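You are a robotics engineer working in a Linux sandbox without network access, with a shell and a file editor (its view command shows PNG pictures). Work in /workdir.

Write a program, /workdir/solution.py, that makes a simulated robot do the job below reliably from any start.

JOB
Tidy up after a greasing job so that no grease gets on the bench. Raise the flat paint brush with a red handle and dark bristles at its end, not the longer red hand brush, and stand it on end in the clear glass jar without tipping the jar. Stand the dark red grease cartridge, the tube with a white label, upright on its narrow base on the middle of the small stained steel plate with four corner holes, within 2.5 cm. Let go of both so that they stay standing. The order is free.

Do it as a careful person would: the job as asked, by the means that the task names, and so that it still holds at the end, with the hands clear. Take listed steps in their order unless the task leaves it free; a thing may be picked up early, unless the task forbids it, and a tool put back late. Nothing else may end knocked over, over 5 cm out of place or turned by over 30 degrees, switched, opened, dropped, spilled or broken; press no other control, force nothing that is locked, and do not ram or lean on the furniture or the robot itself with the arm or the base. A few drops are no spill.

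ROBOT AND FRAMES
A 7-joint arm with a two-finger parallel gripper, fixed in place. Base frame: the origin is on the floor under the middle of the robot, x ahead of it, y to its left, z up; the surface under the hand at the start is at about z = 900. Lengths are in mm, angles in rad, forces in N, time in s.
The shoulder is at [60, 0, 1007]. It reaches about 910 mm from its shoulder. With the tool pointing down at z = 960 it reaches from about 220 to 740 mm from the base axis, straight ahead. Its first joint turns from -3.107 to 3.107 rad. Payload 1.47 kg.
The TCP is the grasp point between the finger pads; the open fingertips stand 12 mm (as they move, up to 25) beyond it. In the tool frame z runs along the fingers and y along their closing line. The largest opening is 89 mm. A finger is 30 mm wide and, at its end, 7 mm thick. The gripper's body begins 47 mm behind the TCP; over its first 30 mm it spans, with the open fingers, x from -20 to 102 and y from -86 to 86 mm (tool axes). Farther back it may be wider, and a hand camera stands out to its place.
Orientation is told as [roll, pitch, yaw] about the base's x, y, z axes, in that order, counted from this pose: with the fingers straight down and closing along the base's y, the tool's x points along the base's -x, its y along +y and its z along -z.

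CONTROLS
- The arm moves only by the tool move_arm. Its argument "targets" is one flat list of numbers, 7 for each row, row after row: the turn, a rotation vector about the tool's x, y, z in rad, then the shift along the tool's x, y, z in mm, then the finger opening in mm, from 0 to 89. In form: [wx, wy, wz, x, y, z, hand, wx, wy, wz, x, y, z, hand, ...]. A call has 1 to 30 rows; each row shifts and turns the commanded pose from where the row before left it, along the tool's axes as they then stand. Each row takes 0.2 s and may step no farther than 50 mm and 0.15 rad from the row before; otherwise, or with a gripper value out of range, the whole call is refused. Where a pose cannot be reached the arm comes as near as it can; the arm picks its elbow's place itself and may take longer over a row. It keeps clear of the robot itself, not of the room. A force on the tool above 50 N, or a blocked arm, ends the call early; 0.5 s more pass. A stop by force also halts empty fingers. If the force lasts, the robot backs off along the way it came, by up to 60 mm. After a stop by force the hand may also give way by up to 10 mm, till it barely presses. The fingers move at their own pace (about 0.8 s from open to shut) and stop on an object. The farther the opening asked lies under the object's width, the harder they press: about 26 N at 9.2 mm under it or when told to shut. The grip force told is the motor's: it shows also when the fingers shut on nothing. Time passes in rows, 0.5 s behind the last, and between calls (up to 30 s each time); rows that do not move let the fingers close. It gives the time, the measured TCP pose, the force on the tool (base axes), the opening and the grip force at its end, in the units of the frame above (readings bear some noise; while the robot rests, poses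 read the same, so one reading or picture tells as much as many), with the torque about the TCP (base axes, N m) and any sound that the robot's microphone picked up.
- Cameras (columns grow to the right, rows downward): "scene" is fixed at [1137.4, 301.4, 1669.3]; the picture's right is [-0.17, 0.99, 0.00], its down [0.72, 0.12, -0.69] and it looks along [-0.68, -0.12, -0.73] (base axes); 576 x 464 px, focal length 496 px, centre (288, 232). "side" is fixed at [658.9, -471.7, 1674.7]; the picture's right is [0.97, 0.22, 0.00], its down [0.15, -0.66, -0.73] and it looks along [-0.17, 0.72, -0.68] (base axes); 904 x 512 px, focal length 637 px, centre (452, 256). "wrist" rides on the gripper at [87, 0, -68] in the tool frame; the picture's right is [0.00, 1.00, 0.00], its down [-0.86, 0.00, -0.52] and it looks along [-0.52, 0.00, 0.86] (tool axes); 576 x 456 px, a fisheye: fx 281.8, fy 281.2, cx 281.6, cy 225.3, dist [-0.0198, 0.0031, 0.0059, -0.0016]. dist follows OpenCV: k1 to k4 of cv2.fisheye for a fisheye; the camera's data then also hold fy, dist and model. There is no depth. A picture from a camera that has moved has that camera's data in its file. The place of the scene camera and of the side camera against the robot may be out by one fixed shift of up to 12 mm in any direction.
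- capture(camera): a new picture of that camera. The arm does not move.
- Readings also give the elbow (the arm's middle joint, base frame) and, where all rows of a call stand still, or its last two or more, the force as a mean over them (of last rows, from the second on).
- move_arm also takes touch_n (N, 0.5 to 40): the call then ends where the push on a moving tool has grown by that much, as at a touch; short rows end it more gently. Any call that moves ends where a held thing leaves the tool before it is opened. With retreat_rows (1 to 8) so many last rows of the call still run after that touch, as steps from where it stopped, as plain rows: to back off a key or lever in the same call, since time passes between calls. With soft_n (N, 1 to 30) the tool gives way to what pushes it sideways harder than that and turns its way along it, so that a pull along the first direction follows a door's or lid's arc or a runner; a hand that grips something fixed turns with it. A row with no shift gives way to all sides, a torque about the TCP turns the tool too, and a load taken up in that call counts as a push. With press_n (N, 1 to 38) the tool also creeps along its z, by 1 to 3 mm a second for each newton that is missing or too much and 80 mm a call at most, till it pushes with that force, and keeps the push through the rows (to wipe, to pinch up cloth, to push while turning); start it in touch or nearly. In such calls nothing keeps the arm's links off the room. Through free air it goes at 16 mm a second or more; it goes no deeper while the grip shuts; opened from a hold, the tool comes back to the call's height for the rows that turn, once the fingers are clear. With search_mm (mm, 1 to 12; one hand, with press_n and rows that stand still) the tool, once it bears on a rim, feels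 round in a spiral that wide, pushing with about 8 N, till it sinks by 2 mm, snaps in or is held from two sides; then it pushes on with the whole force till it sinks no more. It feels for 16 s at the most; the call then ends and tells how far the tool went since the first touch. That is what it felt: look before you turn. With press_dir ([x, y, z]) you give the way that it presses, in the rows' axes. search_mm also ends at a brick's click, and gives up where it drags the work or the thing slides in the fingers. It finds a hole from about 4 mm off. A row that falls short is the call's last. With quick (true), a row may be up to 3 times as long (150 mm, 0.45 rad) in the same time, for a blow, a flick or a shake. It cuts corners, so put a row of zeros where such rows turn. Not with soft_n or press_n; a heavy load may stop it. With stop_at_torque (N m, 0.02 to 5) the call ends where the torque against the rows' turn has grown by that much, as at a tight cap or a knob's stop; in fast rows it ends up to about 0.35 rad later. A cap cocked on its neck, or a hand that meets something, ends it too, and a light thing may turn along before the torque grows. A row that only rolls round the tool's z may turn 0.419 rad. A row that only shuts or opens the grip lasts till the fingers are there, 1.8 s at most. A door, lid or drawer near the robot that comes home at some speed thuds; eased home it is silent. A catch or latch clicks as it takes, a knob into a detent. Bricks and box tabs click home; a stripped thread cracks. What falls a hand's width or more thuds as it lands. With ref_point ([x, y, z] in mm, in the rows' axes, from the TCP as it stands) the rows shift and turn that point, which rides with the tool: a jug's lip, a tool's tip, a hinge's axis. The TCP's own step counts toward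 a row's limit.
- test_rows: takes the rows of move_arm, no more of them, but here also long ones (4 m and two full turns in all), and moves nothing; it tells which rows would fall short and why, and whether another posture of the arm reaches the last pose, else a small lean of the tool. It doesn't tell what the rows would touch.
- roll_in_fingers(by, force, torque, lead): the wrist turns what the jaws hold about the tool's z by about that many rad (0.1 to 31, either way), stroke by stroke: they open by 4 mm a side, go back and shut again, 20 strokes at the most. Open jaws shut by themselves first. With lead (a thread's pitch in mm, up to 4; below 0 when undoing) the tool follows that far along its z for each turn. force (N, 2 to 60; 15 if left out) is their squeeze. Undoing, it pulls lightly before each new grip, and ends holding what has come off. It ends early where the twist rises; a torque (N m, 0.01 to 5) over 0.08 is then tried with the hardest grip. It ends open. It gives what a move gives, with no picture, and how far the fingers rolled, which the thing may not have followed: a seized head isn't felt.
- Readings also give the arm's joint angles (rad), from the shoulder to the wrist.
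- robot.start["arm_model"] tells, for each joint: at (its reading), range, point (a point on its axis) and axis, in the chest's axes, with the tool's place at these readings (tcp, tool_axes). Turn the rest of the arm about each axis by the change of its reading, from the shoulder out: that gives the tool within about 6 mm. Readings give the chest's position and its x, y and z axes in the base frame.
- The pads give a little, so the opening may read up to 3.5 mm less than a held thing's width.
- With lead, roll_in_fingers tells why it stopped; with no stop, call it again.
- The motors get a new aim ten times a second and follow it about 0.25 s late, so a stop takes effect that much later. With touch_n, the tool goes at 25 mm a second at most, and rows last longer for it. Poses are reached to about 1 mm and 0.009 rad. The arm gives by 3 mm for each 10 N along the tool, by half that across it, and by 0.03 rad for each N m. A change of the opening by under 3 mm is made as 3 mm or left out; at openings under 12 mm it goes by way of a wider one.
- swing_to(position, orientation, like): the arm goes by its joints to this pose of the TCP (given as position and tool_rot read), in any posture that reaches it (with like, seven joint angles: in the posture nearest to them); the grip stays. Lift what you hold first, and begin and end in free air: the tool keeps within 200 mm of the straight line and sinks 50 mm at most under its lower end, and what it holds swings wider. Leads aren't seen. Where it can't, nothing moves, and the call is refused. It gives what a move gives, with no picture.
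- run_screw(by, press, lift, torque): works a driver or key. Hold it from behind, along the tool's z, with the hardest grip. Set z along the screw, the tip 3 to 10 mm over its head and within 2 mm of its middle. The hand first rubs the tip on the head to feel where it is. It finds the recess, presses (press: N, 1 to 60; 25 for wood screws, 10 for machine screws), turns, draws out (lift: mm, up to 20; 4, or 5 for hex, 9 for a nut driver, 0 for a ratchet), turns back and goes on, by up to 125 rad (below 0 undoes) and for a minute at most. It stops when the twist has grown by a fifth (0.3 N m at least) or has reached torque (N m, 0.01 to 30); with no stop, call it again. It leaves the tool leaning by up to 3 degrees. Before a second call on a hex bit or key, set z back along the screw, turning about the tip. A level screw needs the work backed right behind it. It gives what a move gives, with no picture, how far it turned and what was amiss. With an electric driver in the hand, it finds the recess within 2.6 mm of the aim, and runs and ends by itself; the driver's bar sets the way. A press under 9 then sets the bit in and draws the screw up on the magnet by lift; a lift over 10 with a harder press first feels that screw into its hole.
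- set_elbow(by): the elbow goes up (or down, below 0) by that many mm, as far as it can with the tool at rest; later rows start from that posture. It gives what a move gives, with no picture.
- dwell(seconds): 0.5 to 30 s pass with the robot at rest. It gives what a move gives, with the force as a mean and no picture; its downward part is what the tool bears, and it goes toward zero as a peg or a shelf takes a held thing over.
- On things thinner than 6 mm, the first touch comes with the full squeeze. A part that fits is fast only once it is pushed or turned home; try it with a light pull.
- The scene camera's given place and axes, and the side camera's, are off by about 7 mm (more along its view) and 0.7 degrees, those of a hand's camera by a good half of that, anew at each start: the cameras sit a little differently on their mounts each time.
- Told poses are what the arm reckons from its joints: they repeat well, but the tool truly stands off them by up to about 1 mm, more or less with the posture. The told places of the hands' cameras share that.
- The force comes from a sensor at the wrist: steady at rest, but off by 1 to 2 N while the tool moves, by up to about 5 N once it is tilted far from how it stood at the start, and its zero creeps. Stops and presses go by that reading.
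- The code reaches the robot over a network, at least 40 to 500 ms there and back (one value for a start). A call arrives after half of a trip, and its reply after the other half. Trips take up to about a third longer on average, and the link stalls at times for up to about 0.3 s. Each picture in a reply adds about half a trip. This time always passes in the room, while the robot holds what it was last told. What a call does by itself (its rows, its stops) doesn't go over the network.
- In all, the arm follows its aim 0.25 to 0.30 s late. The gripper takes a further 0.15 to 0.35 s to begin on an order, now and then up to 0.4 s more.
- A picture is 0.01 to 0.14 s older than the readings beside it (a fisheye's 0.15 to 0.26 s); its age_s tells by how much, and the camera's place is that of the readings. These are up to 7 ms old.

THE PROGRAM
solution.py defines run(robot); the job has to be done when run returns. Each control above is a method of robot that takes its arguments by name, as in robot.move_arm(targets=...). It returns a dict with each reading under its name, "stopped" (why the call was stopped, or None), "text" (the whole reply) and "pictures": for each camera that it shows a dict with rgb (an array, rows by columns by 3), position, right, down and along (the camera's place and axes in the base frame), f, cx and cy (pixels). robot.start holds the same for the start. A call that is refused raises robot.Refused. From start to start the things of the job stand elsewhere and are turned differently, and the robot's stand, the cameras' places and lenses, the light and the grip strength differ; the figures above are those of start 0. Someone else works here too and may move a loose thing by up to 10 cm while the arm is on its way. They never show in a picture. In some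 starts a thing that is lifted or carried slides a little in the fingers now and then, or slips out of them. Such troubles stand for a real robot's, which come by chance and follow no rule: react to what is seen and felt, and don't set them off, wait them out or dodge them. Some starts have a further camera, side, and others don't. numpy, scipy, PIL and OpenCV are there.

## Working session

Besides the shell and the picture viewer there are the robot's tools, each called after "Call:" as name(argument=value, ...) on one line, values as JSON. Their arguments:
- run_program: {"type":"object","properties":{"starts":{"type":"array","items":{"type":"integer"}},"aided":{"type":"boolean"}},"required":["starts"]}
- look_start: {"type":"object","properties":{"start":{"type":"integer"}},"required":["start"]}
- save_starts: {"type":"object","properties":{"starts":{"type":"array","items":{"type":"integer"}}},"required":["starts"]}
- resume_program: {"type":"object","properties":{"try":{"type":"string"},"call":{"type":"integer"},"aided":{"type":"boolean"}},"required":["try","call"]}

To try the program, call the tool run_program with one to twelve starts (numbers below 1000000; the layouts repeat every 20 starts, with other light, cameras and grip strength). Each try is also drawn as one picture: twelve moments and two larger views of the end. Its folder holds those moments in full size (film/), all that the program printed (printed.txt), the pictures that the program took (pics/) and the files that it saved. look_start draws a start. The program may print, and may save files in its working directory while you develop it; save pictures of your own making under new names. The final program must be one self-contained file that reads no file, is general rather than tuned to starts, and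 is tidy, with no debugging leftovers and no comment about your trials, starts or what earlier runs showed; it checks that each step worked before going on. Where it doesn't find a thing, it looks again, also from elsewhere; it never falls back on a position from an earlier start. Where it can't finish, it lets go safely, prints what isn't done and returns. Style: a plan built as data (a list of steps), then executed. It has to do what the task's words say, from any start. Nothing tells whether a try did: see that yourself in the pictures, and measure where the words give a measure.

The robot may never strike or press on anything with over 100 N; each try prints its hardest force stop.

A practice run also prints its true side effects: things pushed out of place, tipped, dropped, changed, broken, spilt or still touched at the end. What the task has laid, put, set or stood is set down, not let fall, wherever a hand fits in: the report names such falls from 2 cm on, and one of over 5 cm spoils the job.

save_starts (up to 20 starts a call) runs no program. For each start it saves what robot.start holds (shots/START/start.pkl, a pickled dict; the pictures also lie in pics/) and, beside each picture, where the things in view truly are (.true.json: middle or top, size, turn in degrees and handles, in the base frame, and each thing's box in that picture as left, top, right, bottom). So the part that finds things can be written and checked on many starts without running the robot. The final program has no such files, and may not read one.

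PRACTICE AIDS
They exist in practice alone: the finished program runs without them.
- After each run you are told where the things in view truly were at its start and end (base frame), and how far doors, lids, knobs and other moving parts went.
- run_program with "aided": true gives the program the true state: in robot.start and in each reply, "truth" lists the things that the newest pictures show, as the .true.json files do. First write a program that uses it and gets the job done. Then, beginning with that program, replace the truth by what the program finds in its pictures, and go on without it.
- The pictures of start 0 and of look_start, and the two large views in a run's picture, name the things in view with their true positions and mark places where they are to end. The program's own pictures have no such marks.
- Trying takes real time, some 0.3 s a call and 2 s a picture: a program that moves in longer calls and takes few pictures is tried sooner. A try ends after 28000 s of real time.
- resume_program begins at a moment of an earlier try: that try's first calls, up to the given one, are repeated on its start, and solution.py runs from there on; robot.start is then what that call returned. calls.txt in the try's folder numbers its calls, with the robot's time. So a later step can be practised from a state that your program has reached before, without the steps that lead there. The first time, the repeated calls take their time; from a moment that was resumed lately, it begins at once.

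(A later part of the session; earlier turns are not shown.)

Call:
run_program(starts=[140,141,142,143,144,145,146,147,148,149], aided=false)

```text
start 140: the program ran to its end; ended at 151 s after 67 calls; force stops 0; side effects: none; picture: runs/037_start140/film.png
truly, at the start (base frame, mm): paint brush middle [739.0, 15.0, 908.0], turned -107.0 degrees; brush jar middle [556.0, 231.0, 945.0], turned -72.0 degrees; grease cartridge middle [462.0, 446.0, 995.0], turned -124.0 degrees; steel plate middle [361.0, 357.0, 902.0], turned -148.0 degrees
truly, at the end (base frame, mm): paint brush middle [556.0, 263.0, 1014.0], turned -88.0 degrees; brush jar middle [557.0, 237.0, 945.0], turned -75.0 degrees; grease cartridge middle [360.0, 358.0, 1000.0], turned -122.0 degrees; steel plate middle [361.0, 357.0, 902.0], turned -148.0 degrees; test key middle [770.0, 261.0, 930.0], slid to -0.0 (shut 0.0, open 2.0)
truly, parts that move: test key slides from 0 (shut) to 2 (open) mm: -0 at the start, -0 to -0 on the way, -0 at the end; flux remover bottle trigger turns from 0 (shut) to 20 (open) degrees: -0 at the start, -0 to -0 on the way, -0 at the end
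the cartridge is at [461. 447. 995.]
the plate is at [362. 360. 905.]
the cartridge stands 3 mm from the middle of the plate
the jar is at [556. 235. 945.]
the brush is at [740.  20. 908.]
the brush stands in the jar, leaning by 8 degrees
the cartridge stands 3 mm from the middle of the plate
the brush stands in the jar, leaning by 8 degrees
both stand as they should

start 141: the program ran to its end; ended at 168 s after 80 calls; force stops 0; side effects: none; picture: runs/037_start141/film.png
truly, at the start (base frame, mm): paint brush middle [683.0, 115.0, 908.0], turned -176.0 degrees; brush jar middle [543.0, 211.0, 945.0], turned -10.0 degrees; grease cartridge middle [254.0, 465.0, 995.0], turned 160.0 degrees; steel plate middle [346.0, 388.0, 902.0], turned 37.0 degrees; hand brush middle [614.0, 416.0, 939.0], turned -45.0 degrees
truly, at the end (base frame, mm): paint brush middle [541.0, 241.0, 1014.0], turned -90.0 degrees; brush jar middle [541.0, 217.0, 945.0], turned -11.0 degrees; grease cartridge middle [347.0, 388.0, 1000.0], turned 147.0 degrees; steel plate middle [346.0, 388.0, 902.0], turned 37.0 degrees
truly, parts that move: servo horn turns from -70 (shut) to 70 (open) degrees: 22 at the start, 22 to 22 on the way, 22 at the end; sweep key slides from 0 (shut) to 2 (open) mm: -0 at the start, -0 to -0 on the way, -0 at the end; servo dial turns from 0 (shut) to 120 (open) degrees: 0 at the start, 0 to 0 on the way, 0 at the end; servo tester switch slides from 0 (shut) to 10 (open) mm: 0 at the start, 0 to 0 on the way, 0 at the end; test key slides from 0 (shut) to 2 (open) mm: -0 at the start, -0 to -0 on the way, -0 at the end; flux remover bottle trigger turns from 0 (shut) to 20 (open) degrees: -0 at the start, -0 to -0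 on the way, -0 at the end
the cartridge is at [253. 465. 995.]
the plate is at [346. 390. 905.]
the cartridge stands 0 mm from the middle of the plate
the jar is at [541. 213. 945.]
the brush is at [683. 116. 908.]
the brush is not between the fingers
the brush stands in the jar, leaning by 6 degrees
the cartridge stands 1 mm from the middle of the plate
the brush stands in the jar, leaning by 6 degrees
both stand as they should

start 142: the program ran to its end; ended at 165 s after 68 calls; force stops 0; side effects: none; picture: runs/037_start142/film.png
truly, at the start (base frame, mm): paint brush middle [655.0, 111.0, 908.0], turned 157.0 degrees; brush jar middle [450.0, 180.0, 945.0], turned 74.0 degrees; grease cartridge middle [244.0, 402.0, 995.0], turned 62.0 degrees; steel plate middle [254.0, 522.0, 902.0], turned 131.0 degrees
truly, at the end (base frame, mm): paint brush middle [452.0, 212.0, 1014.0], turned -91.0 degrees; brush jar middle [451.0, 187.0, 945.0], turned 74.0 degrees; grease cartridge middle [252.0, 525.0, 1000.0], turned 66.0 degrees; steel plate middle [254.0, 522.0, 902.0], turned 131.0 degrees
truly, parts that move: servo horn turns from -70 (shut) to 70 (open) degrees: 22 at the start, 22 to 22 on the way, 22 at the end; sweep key slides from 0 (shut) to 2 (open) mm: -0 at the start, -0 to -0 on the way, -0 at the end; servo dial turns from 0 (shut) to 120 (open) degrees: 0 at the start, 0 to 0 on the way, 0 at the end; servo tester switch slides from 0 (shut) to 10 (open) mm: 0 at the start, 0 to 0 on the way, 0 at the end; supply switch slides from 0 (shut) to 10 (open) mm: -0 at the start, -0 to -0 on the way, -0 at the end; test key slides from 0 (shut) to 2 (open) mm: -0 at the start, -0 to -0 on the way, -0 at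 the end; flux remover bottle trigger turns from 0 (shut) to 20 (open) degrees: -0 at the start, -0 to -0 on the way, -0 at the end
the cartridge is at [245. 404. 995.]
the plate is at [251. 527. 905.]
the cartridge stands 6 mm from the middle of the plate
the jar is at [452. 183. 945.]
the brush is at [656. 111. 908.]
the brush stands in the jar, leaning by 6 degrees
the cartridge stands 5 mm from the middle of the plate
the brush stands in the jar, leaning by 6 degrees
both stand as they should

start 143: the program ran to its end; ended at 153 s after 68 calls; force stops 0; side effects: none; picture: runs/037_start143/film.png
truly, at the start (base frame, mm): paint brush middle [698.0, 48.0, 908.0], turned -41.0 degrees; brush jar middle [571.0, 288.0, 945.0], turned 75.0 degrees; grease cartridge middle [242.0, 540.0, 995.0], turned -161.0 degrees; steel plate middle [368.0, 354.0, 902.0], turned 152.0 degrees
truly, at the end (base frame, mm): paint brush middle [566.0, 317.0, 1014.0], turned -85.0 degrees; brush jar middle [568.0, 291.0, 945.0], turned 75.0 degrees; grease cartridge middle [367.0, 353.0, 1000.0], turned 176.0 degrees; steel plate middle [368.0, 354.0, 902.0], turned 152.0 degrees; test key middle [770.0, 261.0, 930.0], slid to -0.0 (shut 0.0, open 2.0); hand brush middle [578.0, 451.0, 939.0], turned -45.0 degrees; fuse tester middle [792.0, 283.0, 916.0], turned -45.0 degrees; spare fuse middle [838.0, 195.0, 918.0], turned -45.0 degrees; spare fuse middle [870.0, 163.0, 918.0], turned -45.0 degrees
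truly, parts that move: servo horn turns from -70 (shut) to 70 (open) degrees: 22 at the start, 22 to 22 on the way, 22 at the end; sweep key slides from 0 (shut) to 2 (open) mm: -0 at the start, -0 to -0 on the way, -0 at the end; servo dial turns from 0 (shut) to 120 (open) degrees: 0 at the start, 0 to 0 on the way, 0 at the end; servo tester switch slides from 0 (shut) to 10 (open) mm: 0 at the start, 0 to 0 on the way, 0 at the end; test key slides from 0 (shut) to 2 (open) mm: -0 at the start, -0 to -0 on the way, -0 at the end; flux remover bottle trigger turns from 0 (shut) to 20 (open) degrees: -0 at the start, -0 to -0 on the way, -0 at the end
the cartridge is at [245. 537. 995.]
the plate is at [369. 353. 905.]
the cartridge stands 4 mm from the middle of the plate
the jar is at [569. 287. 945.]
the brush is at [697.  46. 908.]
the brush stands in the jar, leaning by 7 degrees
the cartridge stands 3 mm from the middle of the plate
the brush stands in the jar, leaning by 7 degrees
both stand as they should

start 144: the program ran to its end; ended at 183 s after 92 calls; force stops 0; side effects: none; picture: runs/037_start144/film.png
truly, at the start (base frame, mm): paint brush middle [640.0, 38.0, 908.0], turned -76.0 degrees; brush jar middle [480.0, 220.0, 945.0], turned 53.0 degrees; grease cartridge middle [104.0, 557.0, 995.0], turned -24.0 degrees; steel plate middle [255.0, 401.0, 902.0], turned -121.0 degrees
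truly, at the end (base frame, mm): paint brush middle [479.0, 249.0, 1014.0], turned -86.0 degrees; brush jar middle [481.0, 224.0, 945.0], turned 54.0 degrees; grease cartridge middle [256.0, 402.0, 1000.0], turned -50.0 degrees; steel plate middle [255.0, 401.0, 902.0], turned -121.0 degrees; test key middle [735.0, 226.0, 930.0], slid to -0.0 (shut 0.0, open 2.0); hand brush middle [543.0, 416.0, 939.0], turned -45.0 degrees
truly, parts that move: servo horn turns from -70 (shut) to 70 (open) degrees: 22 at the start, 22 to 22 on the way, 22 at the end; sweep key slides from 0 (shut) to 2 (open) mm: -0 at the start, -0 to -0 on the way, -0 at the end; servo tester switch slides from 0 (shut) to 10 (open) mm: 0 at the start, 0 to 0 on the way, 0 at the end; servo dial turns from 0 (shut) to 120 (open) degrees: 0 at the start, 0 to 0 on the way, 0 at the end; output key slides from 0 (shut) to 2 (open) mm: -0 at the start, -0 to -0 on the way, -0 at the end; supply switch slides from 0 (shut) to 10 (open) mm: -0 at the start, -0 to -0 on the way, -0 at the end; voltage dial turns from 0 (shut) to 120 (open) degrees: 0 at the start, 0 to 0 on the way, 0 at the end; test key slides from 0 (shut) to 2 (open) mm: -0 at the start, -0 to -0 on the way, -0 at the end
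the cartridge is at [104. 558. 995.]
the plate is at [256. 403. 905.]
setback: the cartridge has slid too far down the fingers
the cartridge is at [110. 554. 995.]
the plate is at [257. 403. 905.]
the cartridge stands 3 mm from the middle of the plate
the jar is at [482. 222. 945.]
the brush is at [640.  38. 908.]
the brush stands in the jar, leaning by 7 degrees
the cartridge stands 4 mm from the middle of the plate
the brush stands in the jar, leaning by 7 degrees
both stand as they should

start 145: the program ran to its end; ended at 270 s after 122 calls; force stops 0; side effects: none; picture: runs/037_start145/film.png
truly, at the start (base frame, mm): paint brush middle [704.0, 46.0, 908.0], turned 80.0 degrees; brush jar middle [534.0, 292.0, 945.0], turned -7.0 degrees; grease cartridge middle [295.0, 596.0, 995.0], turned 38.0 degrees; steel plate middle [356.0, 348.0, 902.0], turned 152.0 degrees; hand brush middle [578.0, 451.0, 939.0], turned -45.0 degrees
truly, at the end (base frame, mm): paint brush middle [529.0, 321.0, 1014.0], turned -82.0 degrees; brush jar middle [533.0, 296.0, 945.0], turned -8.0 degrees; grease cartridge middle [350.0, 353.0, 1000.0], turned -139.0 degrees; steel plate middle [356.0, 348.0, 902.0], turned 152.0 degrees; test key middle [770.0, 261.0, 930.0], slid to -0.0 (shut 0.0, open 2.0); hand brush middle [578.0, 451.0, 939.0], turned -45.0 degrees; fuse tester middle [792.0, 283.0, 916.0], turned -45.0 degrees; spare fuse middle [838.0, 195.0, 918.0], turned -45.0 degrees
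truly, parts that move: servo horn turns from -70 (shut) to 70 (open) degrees: 22 at the start, 22 to 22 on the way, 22 at the end; sweep key slides from 0 (shut) to 2 (open) mm: -0 at the start, -0 to -0 on the way, -0 at the end; servo dial turns from 0 (shut) to 120 (open) degrees: 0 at the start, 0 to 0 on the way, 0 at the end; servo tester switch slides from 0 (shut) to 10 (open) mm: 0 at the start, 0 to 0 on the way, 0 at the end; output key slides from 0 (shut) to 2 (open) mm: -0 at the start, -0 to -0 on the way, -0 at the end; test key slides from 0 (shut) to 2 (open) mm: -0 at the start, -0 to -0 on the way, -0 at the end; flux remover bottle trigger turns from 0 (shut) to 20 (open) degrees: -0 at the start, -0 to -0 on the way, -0 at the end
the cartridge is at [295. 597. 995.]
the plate is at [356. 353. 905.]
the cartridge is at [295. 596. 995.]
setback: stopped in row 19: the held thing left the tool; the commanded pose is now the measured one
the cartridge is at [365. 537. 920.]
the plate is at [356. 351. 905.]
the cartridge stands 11 mm from the middle of the plate
the jar is at [533. 295. 945.]
the brush is at [704.  47. 908.]
setback: stopped in row 4: the held thing left the tool; the commanded pose is now the measured one
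the jar is at [533. 295. 945.]
the brush is at [703.  47. 908.]
the brush stands in the jar, leaning by 8 degrees
the cartridge stands 11 mm from the middle of the plate
the brush stands in the jar, leaning by 8 degrees
both stand as they should

start 146: the program ran to its end; ended at 197 s after 80 calls; force stops 0; side effects: none; picture: runs/037_start146/film.png
truly, at the start (base frame, mm): paint brush middle [713.0, -53.0, 908.0], turned -90.0 degrees; brush jar middle [606.0, 93.0, 945.0], turned 88.0 degrees; grease cartridge middle [238.0, 446.0, 995.0], turned -172.0 degrees; steel plate middle [322.0, 266.0, 902.0], turned -167.0 degrees; hand brush middle [543.0, 345.0, 939.0], turned -45.0 degrees
truly, at the end (base frame, mm): paint brush middle [615.0, 121.0, 1014.0], turned -105.0 degrees; brush jar middle [608.0, 96.0, 945.0], turned 89.0 degrees; grease cartridge middle [323.0, 265.0, 1000.0], turned 165.0 degrees; steel plate middle [322.0, 266.0, 902.0], turned -167.0 degrees; test key middle [735.0, 155.0, 930.0], slid to -0.0 (shut 0.0, open 2.0); spare fuse middle [803.0, 88.0, 918.0], turned -45.0 degrees; fuse tester middle [757.0, 177.0, 916.0], turned -45.0 degrees; spare fuse middle [834.0, 57.0, 918.0], turned -45.0 degrees
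truly, parts that move: servo horn turns from -70 (shut) to 70 (open) degrees: 22 at the start, 22 to 22 on the way, 22 at the end; sweep key slides from 0 (shut) to 2 (open) mm: -0 at the start, -0 to -0 on the way, -0 at the end; servo dial turns from 0 (shut) to 120 (open) degrees: 0 at the start, 0 to 0 on the way, 0 at the end; servo tester switch slides from 0 (shut) to 10 (open) mm: 0 at the start, 0 to 0 on the way, 0 at the end; test key slides from 0 (shut) to 2 (open) mm: -0 at the start, -0 to -0 on the way, -0 at the end; flux remover bottle trigger turns from 0 (shut) to 20 (open) degrees: -0 at the start, -0 to -0 on the way, -0 at the end; brass insert slides from 0 (shut) to 6 (open) mm: 0 at the start, 0 to 0 on the way, 0 at the end
the cartridge is at [237. 446. 995.]
the plate is at [323. 266. 905.]
the cartridge stands 1 mm from the middle of the plate
the jar is at [605.  95. 945.]
the brush is at [713. -50. 908.]
the brush is not between the fingers
the brush is at [755. -99. 908.]
the brush stands in the jar, leaning by 9 degrees
the cartridge stands 0 mm from the middle of the plate
the brush stands in the jar, leaning by 8 degrees
both stand as they should

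start 147: the program ran to its end; ended at 162 s after 69 calls; force stops 0; side effects: none; picture: runs/037_start147/film.png
truly, at the start (base frame, mm): paint brush middle [741.0, -17.0, 908.0], turned 45.0 degrees; brush jar middle [501.0, 181.0, 945.0], turned 122.0 degrees; grease cartridge middle [351.0, 456.0, 995.0], turned 62.0 degrees; steel plate middle [380.0, 306.0, 902.0], turned 162.0 degrees
truly, at the end (base frame, mm): paint brush middle [502.0, 211.0, 1014.0], turned -90.0 degrees; brush jar middle [502.0, 185.0, 945.0], turned 126.0 degrees; grease cartridge middle [380.0, 306.0, 1000.0], turned 48.0 degrees; steel plate middle [380.0, 306.0, 902.0], turned 162.0 degrees
truly, parts that move: servo horn turns from -70 (shut) to 70 (open) degrees: 22 at the start, 22 to 22 on the way, 22 at the end; sweep key slides from 0 (shut) to 2 (open) mm: -0 at the start, -0 to -0 on the way, -0 at the end; servo dial turns from 0 (shut) to 120 (open) degrees: 0 at the start, 0 to 0 on the way, 0 at the end; test key slides from 0 (shut) to 2 (open) mm: -0 at the start, -0 to -0 on the way, -0 at the end; flux remover bottle trigger turns from 0 (shut) to 20 (open) degrees: -0 at the start, -0 to -0 on the way, -0 at the end
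the cartridge is at [351. 457. 995.]
the plate is at [381. 308. 905.]
the cartridge stands 3 mm from the middle of the plate
the jar is at [502. 183. 945.]
the brush is at [741. -17. 908.]
the brush stands in the jar, leaning by 8 degrees
the cartridge stands 3 mm from the middle of the plate
the brush stands in the jar, leaning by 8 degrees
both stand as they should

start 148: the program ran to its end; ended at 355 s after 149 calls; force stops 0; side effects: none; picture: runs/037_start148/film.png
truly, at the start (base frame, mm): paint brush middle [622.0, 167.0, 908.0], turned -28.0 degrees; brush jar middle [471.0, 304.0, 945.0], turned -90.0 degrees; grease cartridge middle [180.0, 763.0, 995.0], turned 80.0 degrees; steel plate middle [283.0, 486.0, 902.0], turned 36.0 degrees; hand brush middle [543.0, 486.0, 939.0], turned -45.0 degrees
truly, at the end (base frame, mm): paint brush middle [466.0, 334.0, 1014.0], turned -77.0 degrees; brush jar middle [471.0, 311.0, 945.0], turned -92.0 degrees; grease cartridge middle [283.0, 488.0, 1000.0], turned 64.0 degrees; steel plate middle [283.0, 486.0, 902.0], turned 36.0 degrees; test key middle [735.0, 296.0, 930.0], slid to -0.0 (shut 0.0, open 2.0); hand brush middle [543.0, 486.0, 939.0], turned -45.0 degrees
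truly, parts that move: servo horn turns from -70 (shut) to 70 (open) degrees: 22 at the start, 22 to 22 on the way, 22 at the end; servo dial turns from 0 (shut) to 120 (open) degrees: 0 at the start, 0 to 0 on the way, 0 at the end; supply switch slides from 0 (shut) to 10 (open) mm: -0 at the start, -0 to -0 on the way, -0 at the end; sweep key slides from 0 (shut) to 2 (open) mm: -0 at the start, -0 to -0 on the way, -0 at the end; servo tester switch slides from 0 (shut) to 10 (open) mm: 0 at the start, 0 to 0 on the way, 0 at the end; output key slides from 0 (shut) to 2 (open) mm: -0 at the start, -0 to -0 on the way, -0 at the end; voltage dial turns from 0 (shut) to 120 (open) degrees: 0 at the start, 0 to 0 on the way, 0 at the end; test key slides from 0 (shut) to 2 (open) mm: -0 at the start, -0 to -0 on the way, -0 at the end
the cartridge is at [179. 763. 995.]
the plate is at [282. 486. 905.]
the cartridge stands 4 mm from the middle of the plate
the jar is at [471. 308. 945.]
the brush is at [621. 169. 908.]
the brush is not between the fingers
the brush is at [668.  94. 908.]
setback: stopped in row 6: the held thing left the tool; the commanded pose is now the measured one
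the jar is at [470. 306. 945.]
the brush is at [660.  99. 908.]
setback: stopped in row 5: the held thing left the tool; the commanded pose is now the measured one
the jar is at [471. 307. 945.]
the brush is at [652. 100. 908.]
setback: stopped in row 6: the held thing left the tool; the commanded pose is now the measured one
the jar is at [471. 306. 945.]
the brush is at [633. 110. 908.]
the brush stands in the jar, leaning by 4 degrees
the cartridge stands 4 mm from the middle of the plate
the brush stands in the jar, leaning by 4 degrees
both stand as they should

start 149: the program ran to its end; ended at 181 s after 68 calls; force stops 0; side effects: none; picture: runs/037_start149/film.png
truly, at the start (base frame, mm): paint brush middle [732.0, 75.0, 908.0], turned -37.0 degrees; brush jar middle [559.0, 260.0, 945.0], turned 41.0 degrees; grease cartridge middle [130.0, 560.0, 995.0], turned 80.0 degrees; steel plate middle [293.0, 439.0, 902.0], turned -41.0 degrees
truly, at the end (base frame, mm): paint brush middle [559.0, 293.0, 1014.0], turned -86.0 degrees; brush jar middle [560.0, 267.0, 945.0], turned 47.0 degrees; grease cartridge middle [294.0, 438.0, 1000.0], turned 59.0 degrees; steel plate middle [293.0, 439.0, 902.0], turned -41.0 degrees; test key middle [735.0, 226.0, 930.0], slid to -0.0 (shut 0.0, open 2.0); hand brush middle [543.0, 416.0, 939.0], turned -45.0 degrees; fuse tester middle [757.0, 248.0, 916.0], turned -45.0 degrees; spare fuse middle [803.0, 159.0, 918.0], turned -45.0 degrees; spare fuse middle [834.0, 128.0, 918.0], turned -45.0 degrees; screwdriver middle [687.0, 336.0, 910.0], turned -100.0 degrees; spare fuse middle [866.0, 96.0, 918.0], turned -45.0 degrees
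truly, parts that move: servo horn turns from -70 (shut) to 70 (open) degrees: 22 at the start, 22 to 22 on the way, 22 at the end; sweep key slides from 0 (shut) to 2 (open) mm: -0 at the start, -0 to -0 on the way, -0 at the end; servo dial turns from 0 (shut) to 120 (open) degrees: 0 at the start, 0 to 0 on the way, 0 at the end; servo tester switch slides from 0 (shut) to 10 (open) mm: 0 at the start, 0 to 0 on the way, 0 at the end; output key slides from 0 (shut) to 2 (open) mm: -0 at the start, -0 to -0 on the way, -0 at the end; voltage dial turns from 0 (shut) to 120 (open) degrees: 0 at the start, 0 to 0 on the way, 0 at the end; test key slides from 0 (shut) to 2 (open) mm: -0 at the start, -0 to -0 on the way, -0 at the end; flux remover bottle trigger turns from 0 (shut) to 20 (open) degrees: -0 at the start, -0 to -0 on the way, -0 at the end
the cartridge is at [130. 561. 995.]
the plate is at [294. 441. 905.]
the cartridge stands 2 mm from the middle of the plate
the jar is at [561. 264. 945.]
the brush is at [732.  77. 908.]
the brush stands in the jar, leaning by 8 degrees
the cartridge stands 1 mm from the middle of the plate
the brush stands in the jar, leaning by 8 degrees
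both stand as they should
```

View /workdir/runs/037_start145/film.png

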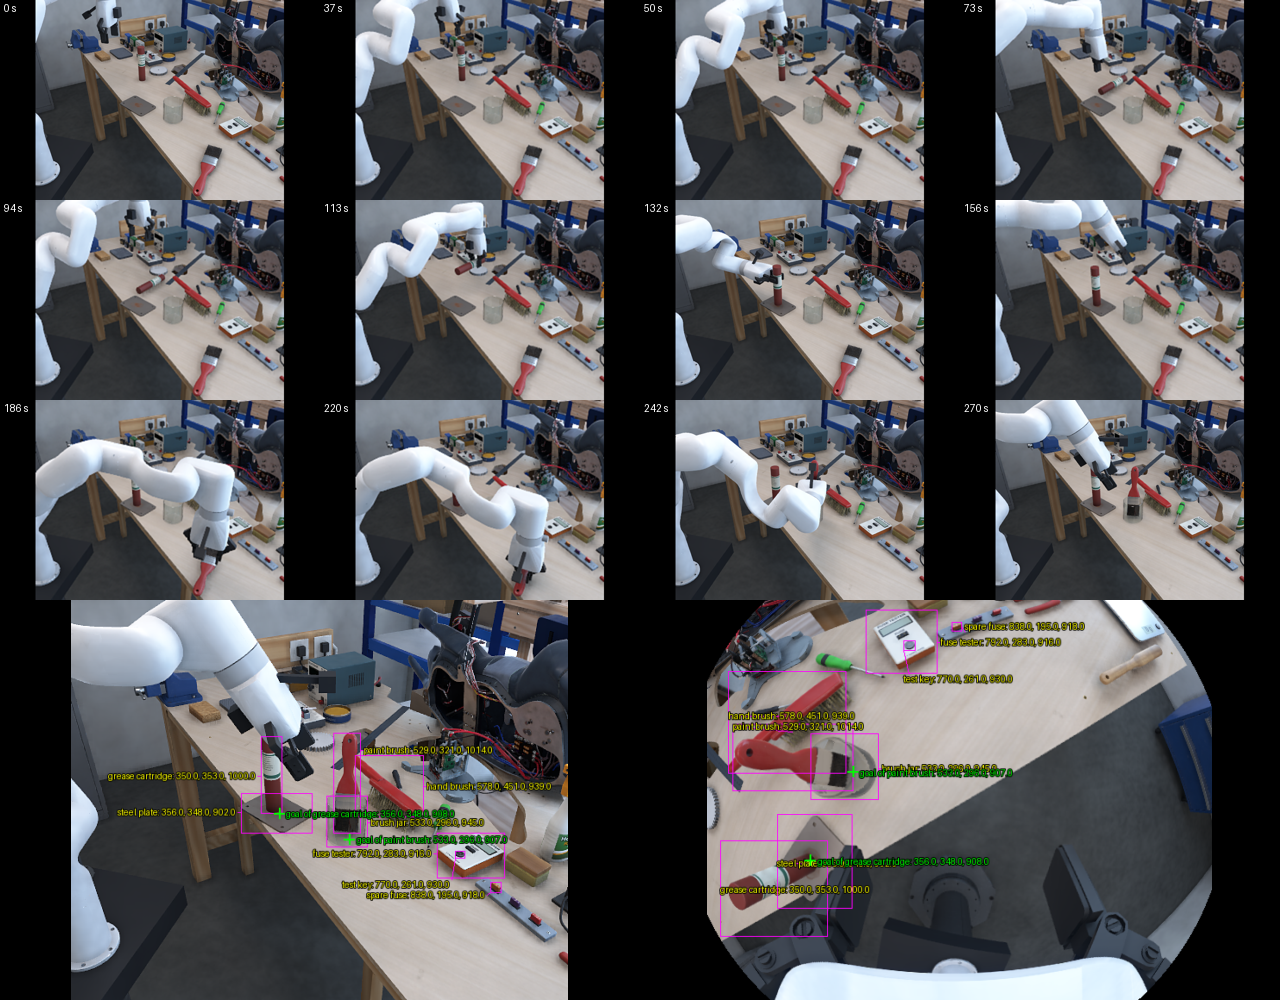

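Call:
run_program(starts=[150,151,152,153,154,155,156,157,158,159], aided=false)

```text
start 150: the program ran to its end; ended at 158 s after 67 calls; force stops 0; side effects: none; picture: runs/038_start150/film.png
truly, at the start (base frame, mm): paint brush middle [666.0, 47.0, 908.0], turned -113.0 degrees; brush jar middle [529.0, 307.0, 945.0], turned 42.0 degrees; grease cartridge middle [191.0, 569.0, 995.0], turned -11.0 degrees; steel plate middle [343.0, 394.0, 902.0], turned 118.0 degrees; hand brush middle [543.0, 416.0, 939.0], turned -45.0 degrees; drive gear middle [321.0, 675.0, 907.0], turned -45.0 degrees
truly, at the end (base frame, mm): paint brush middle [526.0, 336.0, 1014.0], turned -80.0 degrees; brush jar middle [531.0, 313.0, 945.0], turned 44.0 degrees; grease cartridge middle [346.0, 398.0, 1000.0], turned -34.0 degrees; steel plate middle [343.0, 394.0, 902.0], turned 118.0 degrees; hand brush middle [543.0, 416.0, 939.0], turned -45.0 degrees; test key middle [735.0, 226.0, 930.0], slid to -0.0 (shut 0.0, open 2.0); fuse tester middle [757.0, 248.0, 916.0], turned -45.0 degrees; spare fuse middle [803.0, 159.0, 918.0], turned -45.0 degrees; screwdriver middle [687.0, 336.0, 910.0], turned -100.0 degrees; spare fuse middle [834.0, 128.0, 918.0], turned -45.0 degrees
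truly, parts that move: servo horn turns from -70 (shut) to 70 (open) degrees: 22 at the start, 22 to 22 on the way, 22 at the end; sweep key slides from 0 (shut) to 2 (open) mm: -0 at the start, -0 to -0 on the way, -0 at the end; servo dial turns from 0 (shut) to 120 (open) degrees: 0 at the start, 0 to 0 on the way, 0 at the end; servo tester switch slides from 0 (shut) to 10 (open) mm: 0 at the start, 0 to 0 on the way, 0 at the end; output key slides from 0 (shut) to 2 (open) mm: -0 at the start, -0 to -0 on the way, -0 at the end; supply switch slides from 0 (shut) to 10 (open) mm: -0 at the start, -0 to -0 on the way, -0 at the end; voltage dial turns from 0 (shut) to 120 (open) degrees: 0 at the start, 0 to 0 on the way, 0 at the end; test key slides from 0 (shut) to 2 (open) mm: -0 at the start, -0 to -0 on the way, -0 at the end
the cartridge is at [193. 570. 995.]
the plate is at [347. 399. 905.]
the cartridge stands 5 mm from the middle of the plate
the jar is at [531. 308. 945.]
the brush is at [671.  48. 908.]
the brush stands in the jar, leaning by 6 degrees
the cartridge stands 6 mm from the middle of the plate
the brush stands in the jar, leaning by 6 degrees
both stand as they should

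start 151: the program ran to its end; ended at 211 s after 84 calls; force stops 0; side effects: none; picture: runs/038_start151/film.png
truly, at the start (base frame, mm): paint brush middle [660.0, 155.0, 908.0], turned -15.0 degrees; brush jar middle [499.0, 228.0, 945.0], turned -134.0 degrees; grease cartridge middle [212.0, 693.0, 995.0], turned -72.0 degrees; steel plate middle [267.0, 523.0, 902.0], turned -5.0 degrees
truly, at the end (base frame, mm): paint brush middle [499.0, 259.0, 1014.0], turned -85.0 degrees; brush jar middle [500.0, 234.0, 945.0], turned -128.0 degrees; grease cartridge middle [271.0, 525.0, 1000.0], turned -81.0 degrees; steel plate middle [267.0, 523.0, 902.0], turned -5.0 degrees
truly, parts that move: servo horn turns from -70 (shut) to 70 (open) degrees: 22 at the start, 22 to 22 on the way, 22 at the end; sweep key slides from 0 (shut) to 2 (open) mm: -0 at the start, -0 to -0 on the way, -0 at the end; servo dial turns from 0 (shut) to 120 (open) degrees: 0 at the start, 0 to 0 on the way, 0 at the end; servo tester switch slides from 0 (shut) to 10 (open) mm: 0 at the start, 0 to 0 on the way, 0 at the end; output key slides from 0 (shut) to 2 (open) mm: -0 at the start, -0 to -0 on the way, -0 at the end; supply switch slides from 0 (shut) to 10 (open) mm: -0 at the start, -0 to -0 on the way, -0 at the end; voltage dial turns from 0 (shut) to 120 (open) degrees: 0 at the start, 0 to 0 on the way, 0 at the end; test key slides from 0 (shut) to 2 (open) mm: -0 at the start, -0 to -0 on the way, -0 at the end
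the cartridge is at [213. 691. 995.]
the plate is at [270. 523. 905.]
the cartridge stands 2 mm from the middle of the plate
the jar is at [500. 230. 945.]
the brush is at [659. 156. 908.]
the brush is not between the fingers
the brush is at [691.  81. 908.]
the brush stands in the jar, leaning by 7 degrees
the cartridge stands 6 mm from the middle of the plate
the brush stands in the jar, leaning by 7 degrees
both stand as they should

start 152: the program ran to its end; ended at 248 s after 97 calls; force stops 0; side effects: none; picture: runs/038_start152/film.png
truly, at the start (base frame, mm): paint brush middle [652.0, 29.0, 908.0], turned -39.0 degrees; brush jar middle [660.0, 200.0, 945.0], turned -114.0 degrees; grease cartridge middle [346.0, 439.0, 995.0], turned 59.0 degrees; steel plate middle [447.0, 306.0, 902.0], turned -129.0 degrees
truly, at the end (base frame, mm): paint brush middle [661.0, 231.0, 1014.0], turned -95.0 degrees; brush jar middle [658.0, 206.0, 945.0], turned -111.0 degrees; grease cartridge middle [446.0, 310.0, 1000.0], turned 48.0 degrees; steel plate middle [447.0, 306.0, 902.0], turned -129.0 degrees; test key middle [805.0, 226.0, 930.0], slid to -0.0 (shut 0.0, open 2.0); spare fuse middle [873.0, 159.0, 918.0], turned -45.0 degrees; fuse tester middle [827.0, 248.0, 916.0], turned -45.0 degrees; spare fuse middle [905.0, 128.0, 918.0], turned -45.0 degrees; hand brush middle [614.0, 416.0, 939.0], turned -45.0 degrees
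truly, parts that move: servo horn turns from -70 (shut) to 70 (open) degrees: 22 at the start, 22 to 22 on the way, 22 at the end; sweep key slides from 0 (shut) to 2 (open) mm: -0 at the start, -0 to -0 on the way, -0 at the end; servo dial turns from 0 (shut) to 120 (open) degrees: 0 at the start, 0 to 0 on the way, 0 at the end; servo tester switch slides from 0 (shut) to 10 (open) mm: 0 at the start, 0 to 0 on the way, 0 at the end; test key slides from 0 (shut) to 2 (open) mm: -0 at the start, -0 to -0 on the way, -0 at the end; flux remover bottle trigger turns from 0 (shut) to 20 (open) degrees: -0 at the start, -0 to -0 on the way, -0 at the end
the cartridge is at [345. 440. 995.]
the plate is at [447. 309. 905.]
setback: stopped in row 3: the held thing left the tool; the commanded pose is now the measured one
the cartridge is at [362. 421. 995.]
the plate is at [447. 310. 905.]
the cartridge stands 5 mm from the middle of the plate
the jar is at [659. 202. 945.]
the brush is at [651.  32. 908.]
the brush stands in the jar, leaning by 8 degrees
the cartridge stands 5 mm from the middle of the plate
the brush stands in the jar, leaning by 8 degrees
both stand as they should

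start 153: the program ran to its end; ended at 182 s after 79 calls; force stops 0; side effects: none; picture: runs/038_start153/film.png
truly, at the start (base frame, mm): paint brush middle [574.0, 100.0, 908.0], turned 111.0 degrees; brush jar middle [498.0, 322.0, 945.0], turned 140.0 degrees; grease cartridge middle [223.0, 433.0, 995.0], turned -71.0 degrees; steel plate middle [338.0, 328.0, 902.0], turned -43.0 degrees
truly, at the end (base frame, mm): paint brush middle [492.0, 353.0, 1014.0], turned -77.0 degrees; brush jar middle [497.0, 327.0, 945.0], turned 139.0 degrees; grease cartridge middle [336.0, 328.0, 1000.0], turned -88.0 degrees; steel plate middle [338.0, 328.0, 902.0], turned -43.0 degrees; test key middle [699.0, 261.0, 930.0], slid to -0.0 (shut 0.0, open 2.0); hand brush middle [508.0, 451.0, 939.0], turned -45.0 degrees; fuse tester middle [721.0, 283.0, 916.0], turned -45.0 degrees; spare fuse middle [767.0, 194.0, 918.0], turned -45.0 degrees; spare fuse middle [799.0, 163.0, 918.0], turned -45.0 degrees; screwdriver middle [651.0, 371.0, 910.0], turned -100.0 degrees; spare fuse middle [831.0, 131.0, 918.0], turned -45.0 degrees; flux remover bottle trigger middle [869.0, 325.0, 1080.0], turned to -0.0 degrees (shut 0.0, open 20.0)
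truly, parts that move: servo horn turns from -70 (shut) to 70 (open) degrees: 22 at the start, 22 to 22 on the way, 22 at the end; test key slides from 0 (shut) to 2 (open) mm: -0 at the start, -0 to -0 on the way, -0 at the end; flux remover bottle trigger turns from 0 (shut) to 20 (open) degrees: -0 at the start, -0 to -0 on the way, -0 at the end
the cartridge is at [224. 434. 995.]
the plate is at [339. 329. 905.]
the cartridge stands 7 mm from the middle of the plate
the jar is at [498. 325. 945.]
the brush is at [577. 100. 908.]
the brush is not between the fingers
the brush stands in the jar, leaning by 8 degrees
the cartridge stands 7 mm from the middle of the plate
the brush stands in the jar, leaning by 7 degrees
both stand as they should

start 154: the program ran to its end; ended at 198 s after 86 calls; force stops 0; side effects: none; picture: runs/038_start154/film.png
truly, at the start (base frame, mm): paint brush middle [682.0, 70.0, 908.0], turned -101.0 degrees; brush jar middle [481.0, 209.0, 945.0], turned 108.0 degrees; grease cartridge middle [85.0, 572.0, 995.0], turned -97.0 degrees; steel plate middle [382.0, 378.0, 902.0], turned 106.0 degrees; test key middle [735.0, 226.0, 930.0], slid to -0.0 (shut 0.0, open 2.0)
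truly, at the end (base frame, mm): paint brush middle [480.0, 238.0, 1014.0], turned -87.0 degrees; brush jar middle [482.0, 213.0, 945.0], turned 107.0 degrees; grease cartridge middle [381.0, 378.0, 1000.0], turned -140.0 degrees; steel plate middle [382.0, 378.0, 902.0], turned 106.0 degrees; test key middle [735.0, 226.0, 930.0], slid to -0.0 (shut 0.0, open 2.0)
truly, parts that move: test key slides from 0 (shut) to 2 (open) mm: -0 at the start, -0 to -0 on the way, -0 at the end; servo horn turns from -70 (shut) to 70 (open) degrees: 22 at the start, 22 to 22 on the way, 22 at the end; sweep key slides from 0 (shut) to 2 (open) mm: -0 at the start, -0 to -0 on the way, -0 at the end; servo tester switch slides from 0 (shut) to 10 (open) mm: 0 at the start, 0 to 0 on the way, 0 at the end; servo dial turns from 0 (shut) to 120 (open) degrees: 0 at the start, 0 to 0 on the way, 0 at the end; output key slides from 0 (shut) to 2 (open) mm: -0 at the start, -0 to -0 on the way, -0 at the end; voltage dial turns from 0 (shut) to 120 (open) degrees: 0 at the start, 0 to 0 on the way, 0 at the end; flux remover bottle trigger turns from 0 (shut) to 20 (open) degrees: -0 at the start, -0 to -0 on the way, -0 at the end
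the cartridge is at [ 87. 574. 995.]
the plate is at [383. 377. 905.]
the cartridge stands 6 mm from the middle of the plate
the jar is at [481. 209. 945.]
the brush is at [685.  70. 908.]
the brush is not between the fingers
the brush is at [641.  99. 908.]
the brush stands in the jar, leaning by 6 degrees
the cartridge stands 3 mm from the middle of the plate
the brush stands in the jar, leaning by 6 degrees
both stand as they should

start 155: the program ran to its end; ended at 196 s after 80 calls; force stops 0; side effects: none; picture: runs/038_start155/film.png
truly, at the start (base frame, mm): paint brush middle [697.0, 41.0, 908.0], turned -33.0 degrees; brush jar middle [468.0, 116.0, 945.0], turned -52.0 degrees; grease cartridge middle [104.0, 465.0, 995.0], turned -6.0 degrees; steel plate middle [313.0, 299.0, 902.0], turned -125.0 degrees
truly, at the end (base frame, mm): paint brush middle [474.0, 148.0, 1014.0], turned -98.0 degrees; brush jar middle [471.0, 122.0, 945.0], turned -53.0 degrees; grease cartridge middle [312.0, 297.0, 1000.0], turned -42.0 degrees; steel plate middle [313.0, 299.0, 902.0], turned -125.0 degrees
truly, parts that move: servo horn turns from -70 (shut) to 70 (open) degrees: 22 at the start, 22 to 22 on the way, 22 at the end; sweep key slides from 0 (shut) to 2 (open) mm: -0 at the start, -0 to -0 on the way, -0 at the end; servo dial turns from 0 (shut) to 120 (open) degrees: 0 at the start, 0 to 0 on the way, 0 at the end; servo tester switch slides from 0 (shut) to 10 (open) mm: 0 at the start, 0 to 0 on the way, 0 at the end; test key slides from 0 (shut) to 2 (open) mm: -0 at the start, -0 to -0 on the way, -0 at the end; flux remover bottle trigger turns from 0 (shut) to 20 (open) degrees: -0 at the start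, -0 to -0 on the way, -0 at the end
the cartridge is at [107. 463. 995.]
the plate is at [317. 301. 905.]
the cartridge stands 5 mm from the middle of the plate
the jar is at [471. 118. 945.]
the brush is at [699.  41. 908.]
the brush is not between the fingers
the brush stands in the jar, leaning by 9 degrees
the cartridge stands 5 mm from the middle of the plate
the brush stands in the jar, leaning by 8 degrees
both stand as they should

start 156: the program ran to its end; ended at 168 s after 66 calls; force stops 0; side effects: none; picture: runs/038_start156/film.png
truly, at the start (base frame, mm): paint brush middle [687.0, 49.0, 908.0], turned 97.0 degrees; brush jar middle [614.0, 214.0, 945.0], turned 139.0 degrees; grease cartridge middle [431.0, 429.0, 995.0], turned 9.0 degrees; steel plate middle [355.0, 293.0, 902.0], turned 107.0 degrees
truly, at the end (base frame, mm): paint brush middle [615.0, 243.0, 1014.0], turned -92.0 degrees; brush jar middle [614.0, 219.0, 945.0], turned 140.0 degrees; grease cartridge middle [354.0, 290.0, 1000.0], turned 5.0 degrees; steel plate middle [355.0, 293.0, 902.0], turned 107.0 degrees; test key middle [735.0, 226.0, 930.0], slid to -0.0 (shut 0.0, open 2.0); spare fuse middle [803.0, 159.0, 918.0], turned -45.0 degrees; fuse tester middle [757.0, 247.0, 916.0], turned -45.0 degrees; spare fuse middle [834.0, 127.0, 918.0], turned -45.0 degrees; hand brush middle [543.0, 416.0, 939.0], turned -45.0 degrees; spare fuse middle [866.0, 95.0, 918.0], turned -45.0 degrees
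truly, parts that move: test key slides from 0 (shut) to 2 (open) mm: -0 at the start, -0 to -0 on the way, -0 at the end; flux remover bottle trigger turns from 0 (shut) to 20 (open) degrees: -0 at the start, -0 to -0 on the way, -0 at the end
the cartridge is at [431. 429. 995.]
the plate is at [356. 291. 905.]
the cartridge stands 1 mm from the middle of the plate
the jar is at [613. 215. 945.]
the brush is at [688.  48. 908.]
the brush stands in the jar, leaning by 7 degrees
the cartridge stands 1 mm from the middle of the plate
the brush stands in the jar, leaning by 8 degrees
both stand as they should

start 157: the program ran to its end; ended at 187 s after 77 calls; force stops 0; side effects: none; picture: runs/038_start157/film.png
truly, at the start (base frame, mm): paint brush middle [606.0, 86.0, 908.0], turned 113.0 degrees; brush jar middle [480.0, 217.0, 945.0], turned 27.0 degrees; grease cartridge middle [242.0, 388.0, 995.0], turned 154.0 degrees; steel plate middle [385.0, 313.0, 902.0], turned -116.0 degrees
truly, at the end (base frame, mm): paint brush middle [479.0, 245.0, 1014.0], turned -86.0 degrees; brush jar middle [481.0, 219.0, 945.0], turned 28.0 degrees; grease cartridge middle [384.0, 315.0, 1000.0], turned 133.0 degrees; steel plate middle [385.0, 313.0, 902.0], turned -116.0 degrees; test key middle [735.0, 226.0, 930.0], slid to -0.0 (shut 0.0, open 2.0); hand brush middle [543.0, 416.0, 939.0], turned -45.0 degrees
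truly, parts that move: servo horn turns from -70 (shut) to 70 (open) degrees: 22 at the start, 22 to 22 on the way, 22 at the end; sweep key slides from 0 (shut) to 2 (open) mm: -0 at the start, -0 to -0 on the way, -0 at the end; test key slides from 0 (shut) to 2 (open) mm: -0 at the start, -0 to -0 on the way, -0 at the end; flux remover bottle trigger turns from 0 (shut) to 20 (open) degrees: -0 at the start, -0 to -0 on the way, -0 at the end
the cartridge is at [242. 388. 995.]
the plate is at [386. 316. 905.]
the cartridge stands 5 mm from the middle of the plate
the jar is at [480. 218. 945.]
the brush is at [607.  86. 908.]
the brush is not between the fingers
the brush stands in the jar, leaning by 8 degrees
the cartridge stands 4 mm from the middle of the plate
the brush stands in the jar, leaning by 7 degrees
both stand as they should

start 158: the program ran to its end; ended at 214 s after 84 calls; force stops 0; side effects: none; picture: runs/038_start158/film.png
truly, at the start (base frame, mm): paint brush middle [716.0, 83.0, 908.0], turned -44.0 degrees; brush jar middle [468.0, 279.0, 945.0], turned 69.0 degrees; grease cartridge middle [165.0, 465.0, 995.0], turned -5.0 degrees; steel plate middle [283.0, 359.0, 902.0], turned 73.0 degrees; hand brush middle [472.0, 416.0, 939.0], turned -45.0 degrees
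truly, at the end (base frame, mm): paint brush middle [462.0, 309.0, 1014.0], turned -80.0 degrees; brush jar middle [467.0, 284.0, 945.0], turned 65.0 degrees; grease cartridge middle [284.0, 361.0, 1000.0], turned -24.0 degrees; steel plate middle [283.0, 359.0, 902.0], turned 73.0 degrees; test key middle [664.0, 226.0, 930.0], slid to -0.0 (shut 0.0, open 2.0); hand brush middle [472.0, 416.0, 939.0], turned -45.0 degrees; fuse tester middle [686.0, 248.0, 916.0], turned -45.0 degrees; spare fuse middle [732.0, 159.0, 918.0], turned -45.0 degrees; spare fuse middle [764.0, 128.0, 918.0], turned -45.0 degrees; screwdriver middle [616.0, 336.0, 910.0], turned -100.0 degrees; spare fuse middle [795.0, 96.0, 918.0], turned -45.0 degrees
truly, parts that move: servo horn turns from -70 (shut) to 70 (open) degrees: 22 at the start, 22 to 22 on the way, 22 at the end; sweep key slides from 0 (shut) to 2 (open) mm: -0 at the start, -0 to -0 on the way, -0 at the end; servo dial turns from 0 (shut) to 120 (open) degrees: 0 at the start, 0 to 0 on the way, 0 at the end; servo tester switch slides from 0 (shut) to 10 (open) mm: 0 at the start, 0 to 0 on the way, 0 at the end; test key slides from 0 (shut) to 2 (open) mm: -0 at the start, -0 to -0 on the way, -0 at the end; flux remover bottle trigger turns from 0 (shut) to 20 (open) degrees: -0 at the start, -0 to -0 on the way, -0 at the end
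the cartridge is at [165. 465. 995.]
the plate is at [286. 363. 905.]
the cartridge stands 5 mm from the middle of the plate
the jar is at [468. 281. 945.]
the brush is at [718.  85. 908.]
the brush is not between the fingers
the brush is at [651.  50. 908.]
the brush stands in the jar, leaning by 6 degrees
the cartridge stands 4 mm from the middle of the plate
the brush stands in the jar, leaning by 6 degrees
both stand as they should

start 159: the program ran to its end; ended at 236 s after 92 calls; force stops 0; side effects: none; picture: runs/038_start159/film.png
truly, at the start (base frame, mm): paint brush middle [539.0, 73.0, 908.0], turned -106.0 degrees; brush jar middle [428.0, 200.0, 945.0], turned 160.0 degrees; grease cartridge middle [233.0, 543.0, 995.0], turned 176.0 degrees; steel plate middle [363.0, 334.0, 902.0], turned -144.0 degrees
truly, at the end (base frame, mm): paint brush middle [424.0, 231.0, 1014.0], turned -86.0 degrees; brush jar middle [426.0, 205.0, 945.0], turned 161.0 degrees; grease cartridge middle [358.0, 332.0, 1000.0], turned 148.0 degrees; steel plate middle [363.0, 334.0, 902.0], turned -144.0 degrees; test key middle [664.0, 226.0, 930.0], slid to -0.0 (shut 0.0, open 2.0)
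truly, parts that move: test key slides from 0 (shut) to 2 (open) mm: -0 at the start, -0 to -0 on the way, -0 at the end; servo horn turns from -70 (shut) to 70 (open) degrees: 22 at the start, 22 to 22 on the way, 22 at the end; sweep key slides from 0 (shut) to 2 (open) mm: -0 at the start, -0 to -0 on the way, -0 at the end; servo dial turns from 0 (shut) to 120 (open) degrees: 0 at the start, 0 to 0 on the way, 0 at the end; servo tester switch slides from 0 (shut) to 10 (open) mm: 0 at the start, 0 to 0 on the way, 0 at the end; flux remover bottle trigger turns from 0 (shut) to 20 (open) degrees: -0 at the start, -0 to -0 on the way, -0 at the end
the cartridge is at [230. 542. 995.]
the plate is at [359. 333. 905.]
the cartridge stands 6 mm from the middle of the plate
the jar is at [424. 202. 945.]
the brush is at [536.  77. 908.]
setback: stopped in row 6: the held thing left the tool; the commanded pose is now the measured one
the jar is at [425. 202. 945.]
the brush is at [533.  87. 908.]
the brush stands in the jar, leaning by 8 degrees
the cartridge stands 5 mm from the middle of the plate
the brush stands in the jar, leaning by 9 degrees
both stand as they should
```

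```bash
cd /workdir && md5sum solution.py clean.py && python3 -m py_compile solution.py && echo compiled && wc -l solution.py && grep -nE "open\(|pickle|truth|imwrite|imread|np\.save|np\.load" solution.py; grep -n "^import\|^from" solution.py; grep -n "print(" solution.py
```

```text
1868478ea8030b9797eeb1db257f06ff  solution.py
1868478ea8030b9797eeb1db257f06ff  clean.py
compiled
1074 solution.py
7:from collections import namedtuple
8:from dataclasses import dataclass
9:from itertools import product
11:import cv2
12:import numpy as np
13:from scipy.spatial.transform import Rotation
545:                print("the arm keeps its posture")
678:                    print(f"the {name} is at {fix.centre.round()}")
790:            print(f"the {name} is not between the fingers")
943:            print(f"the {stand.base} is not under the {load.name}")
999:                print(f"the cartridge stands {off:.0f} mm from the middle of the plate")
1010:                print(f"the brush stands in the jar, leaning by {np.degrees(lean):.0f} degrees")
1047:        print("setback:", setback)
1071:            print("both stand as they should")
1074:        print("not done:", goal.title)
```

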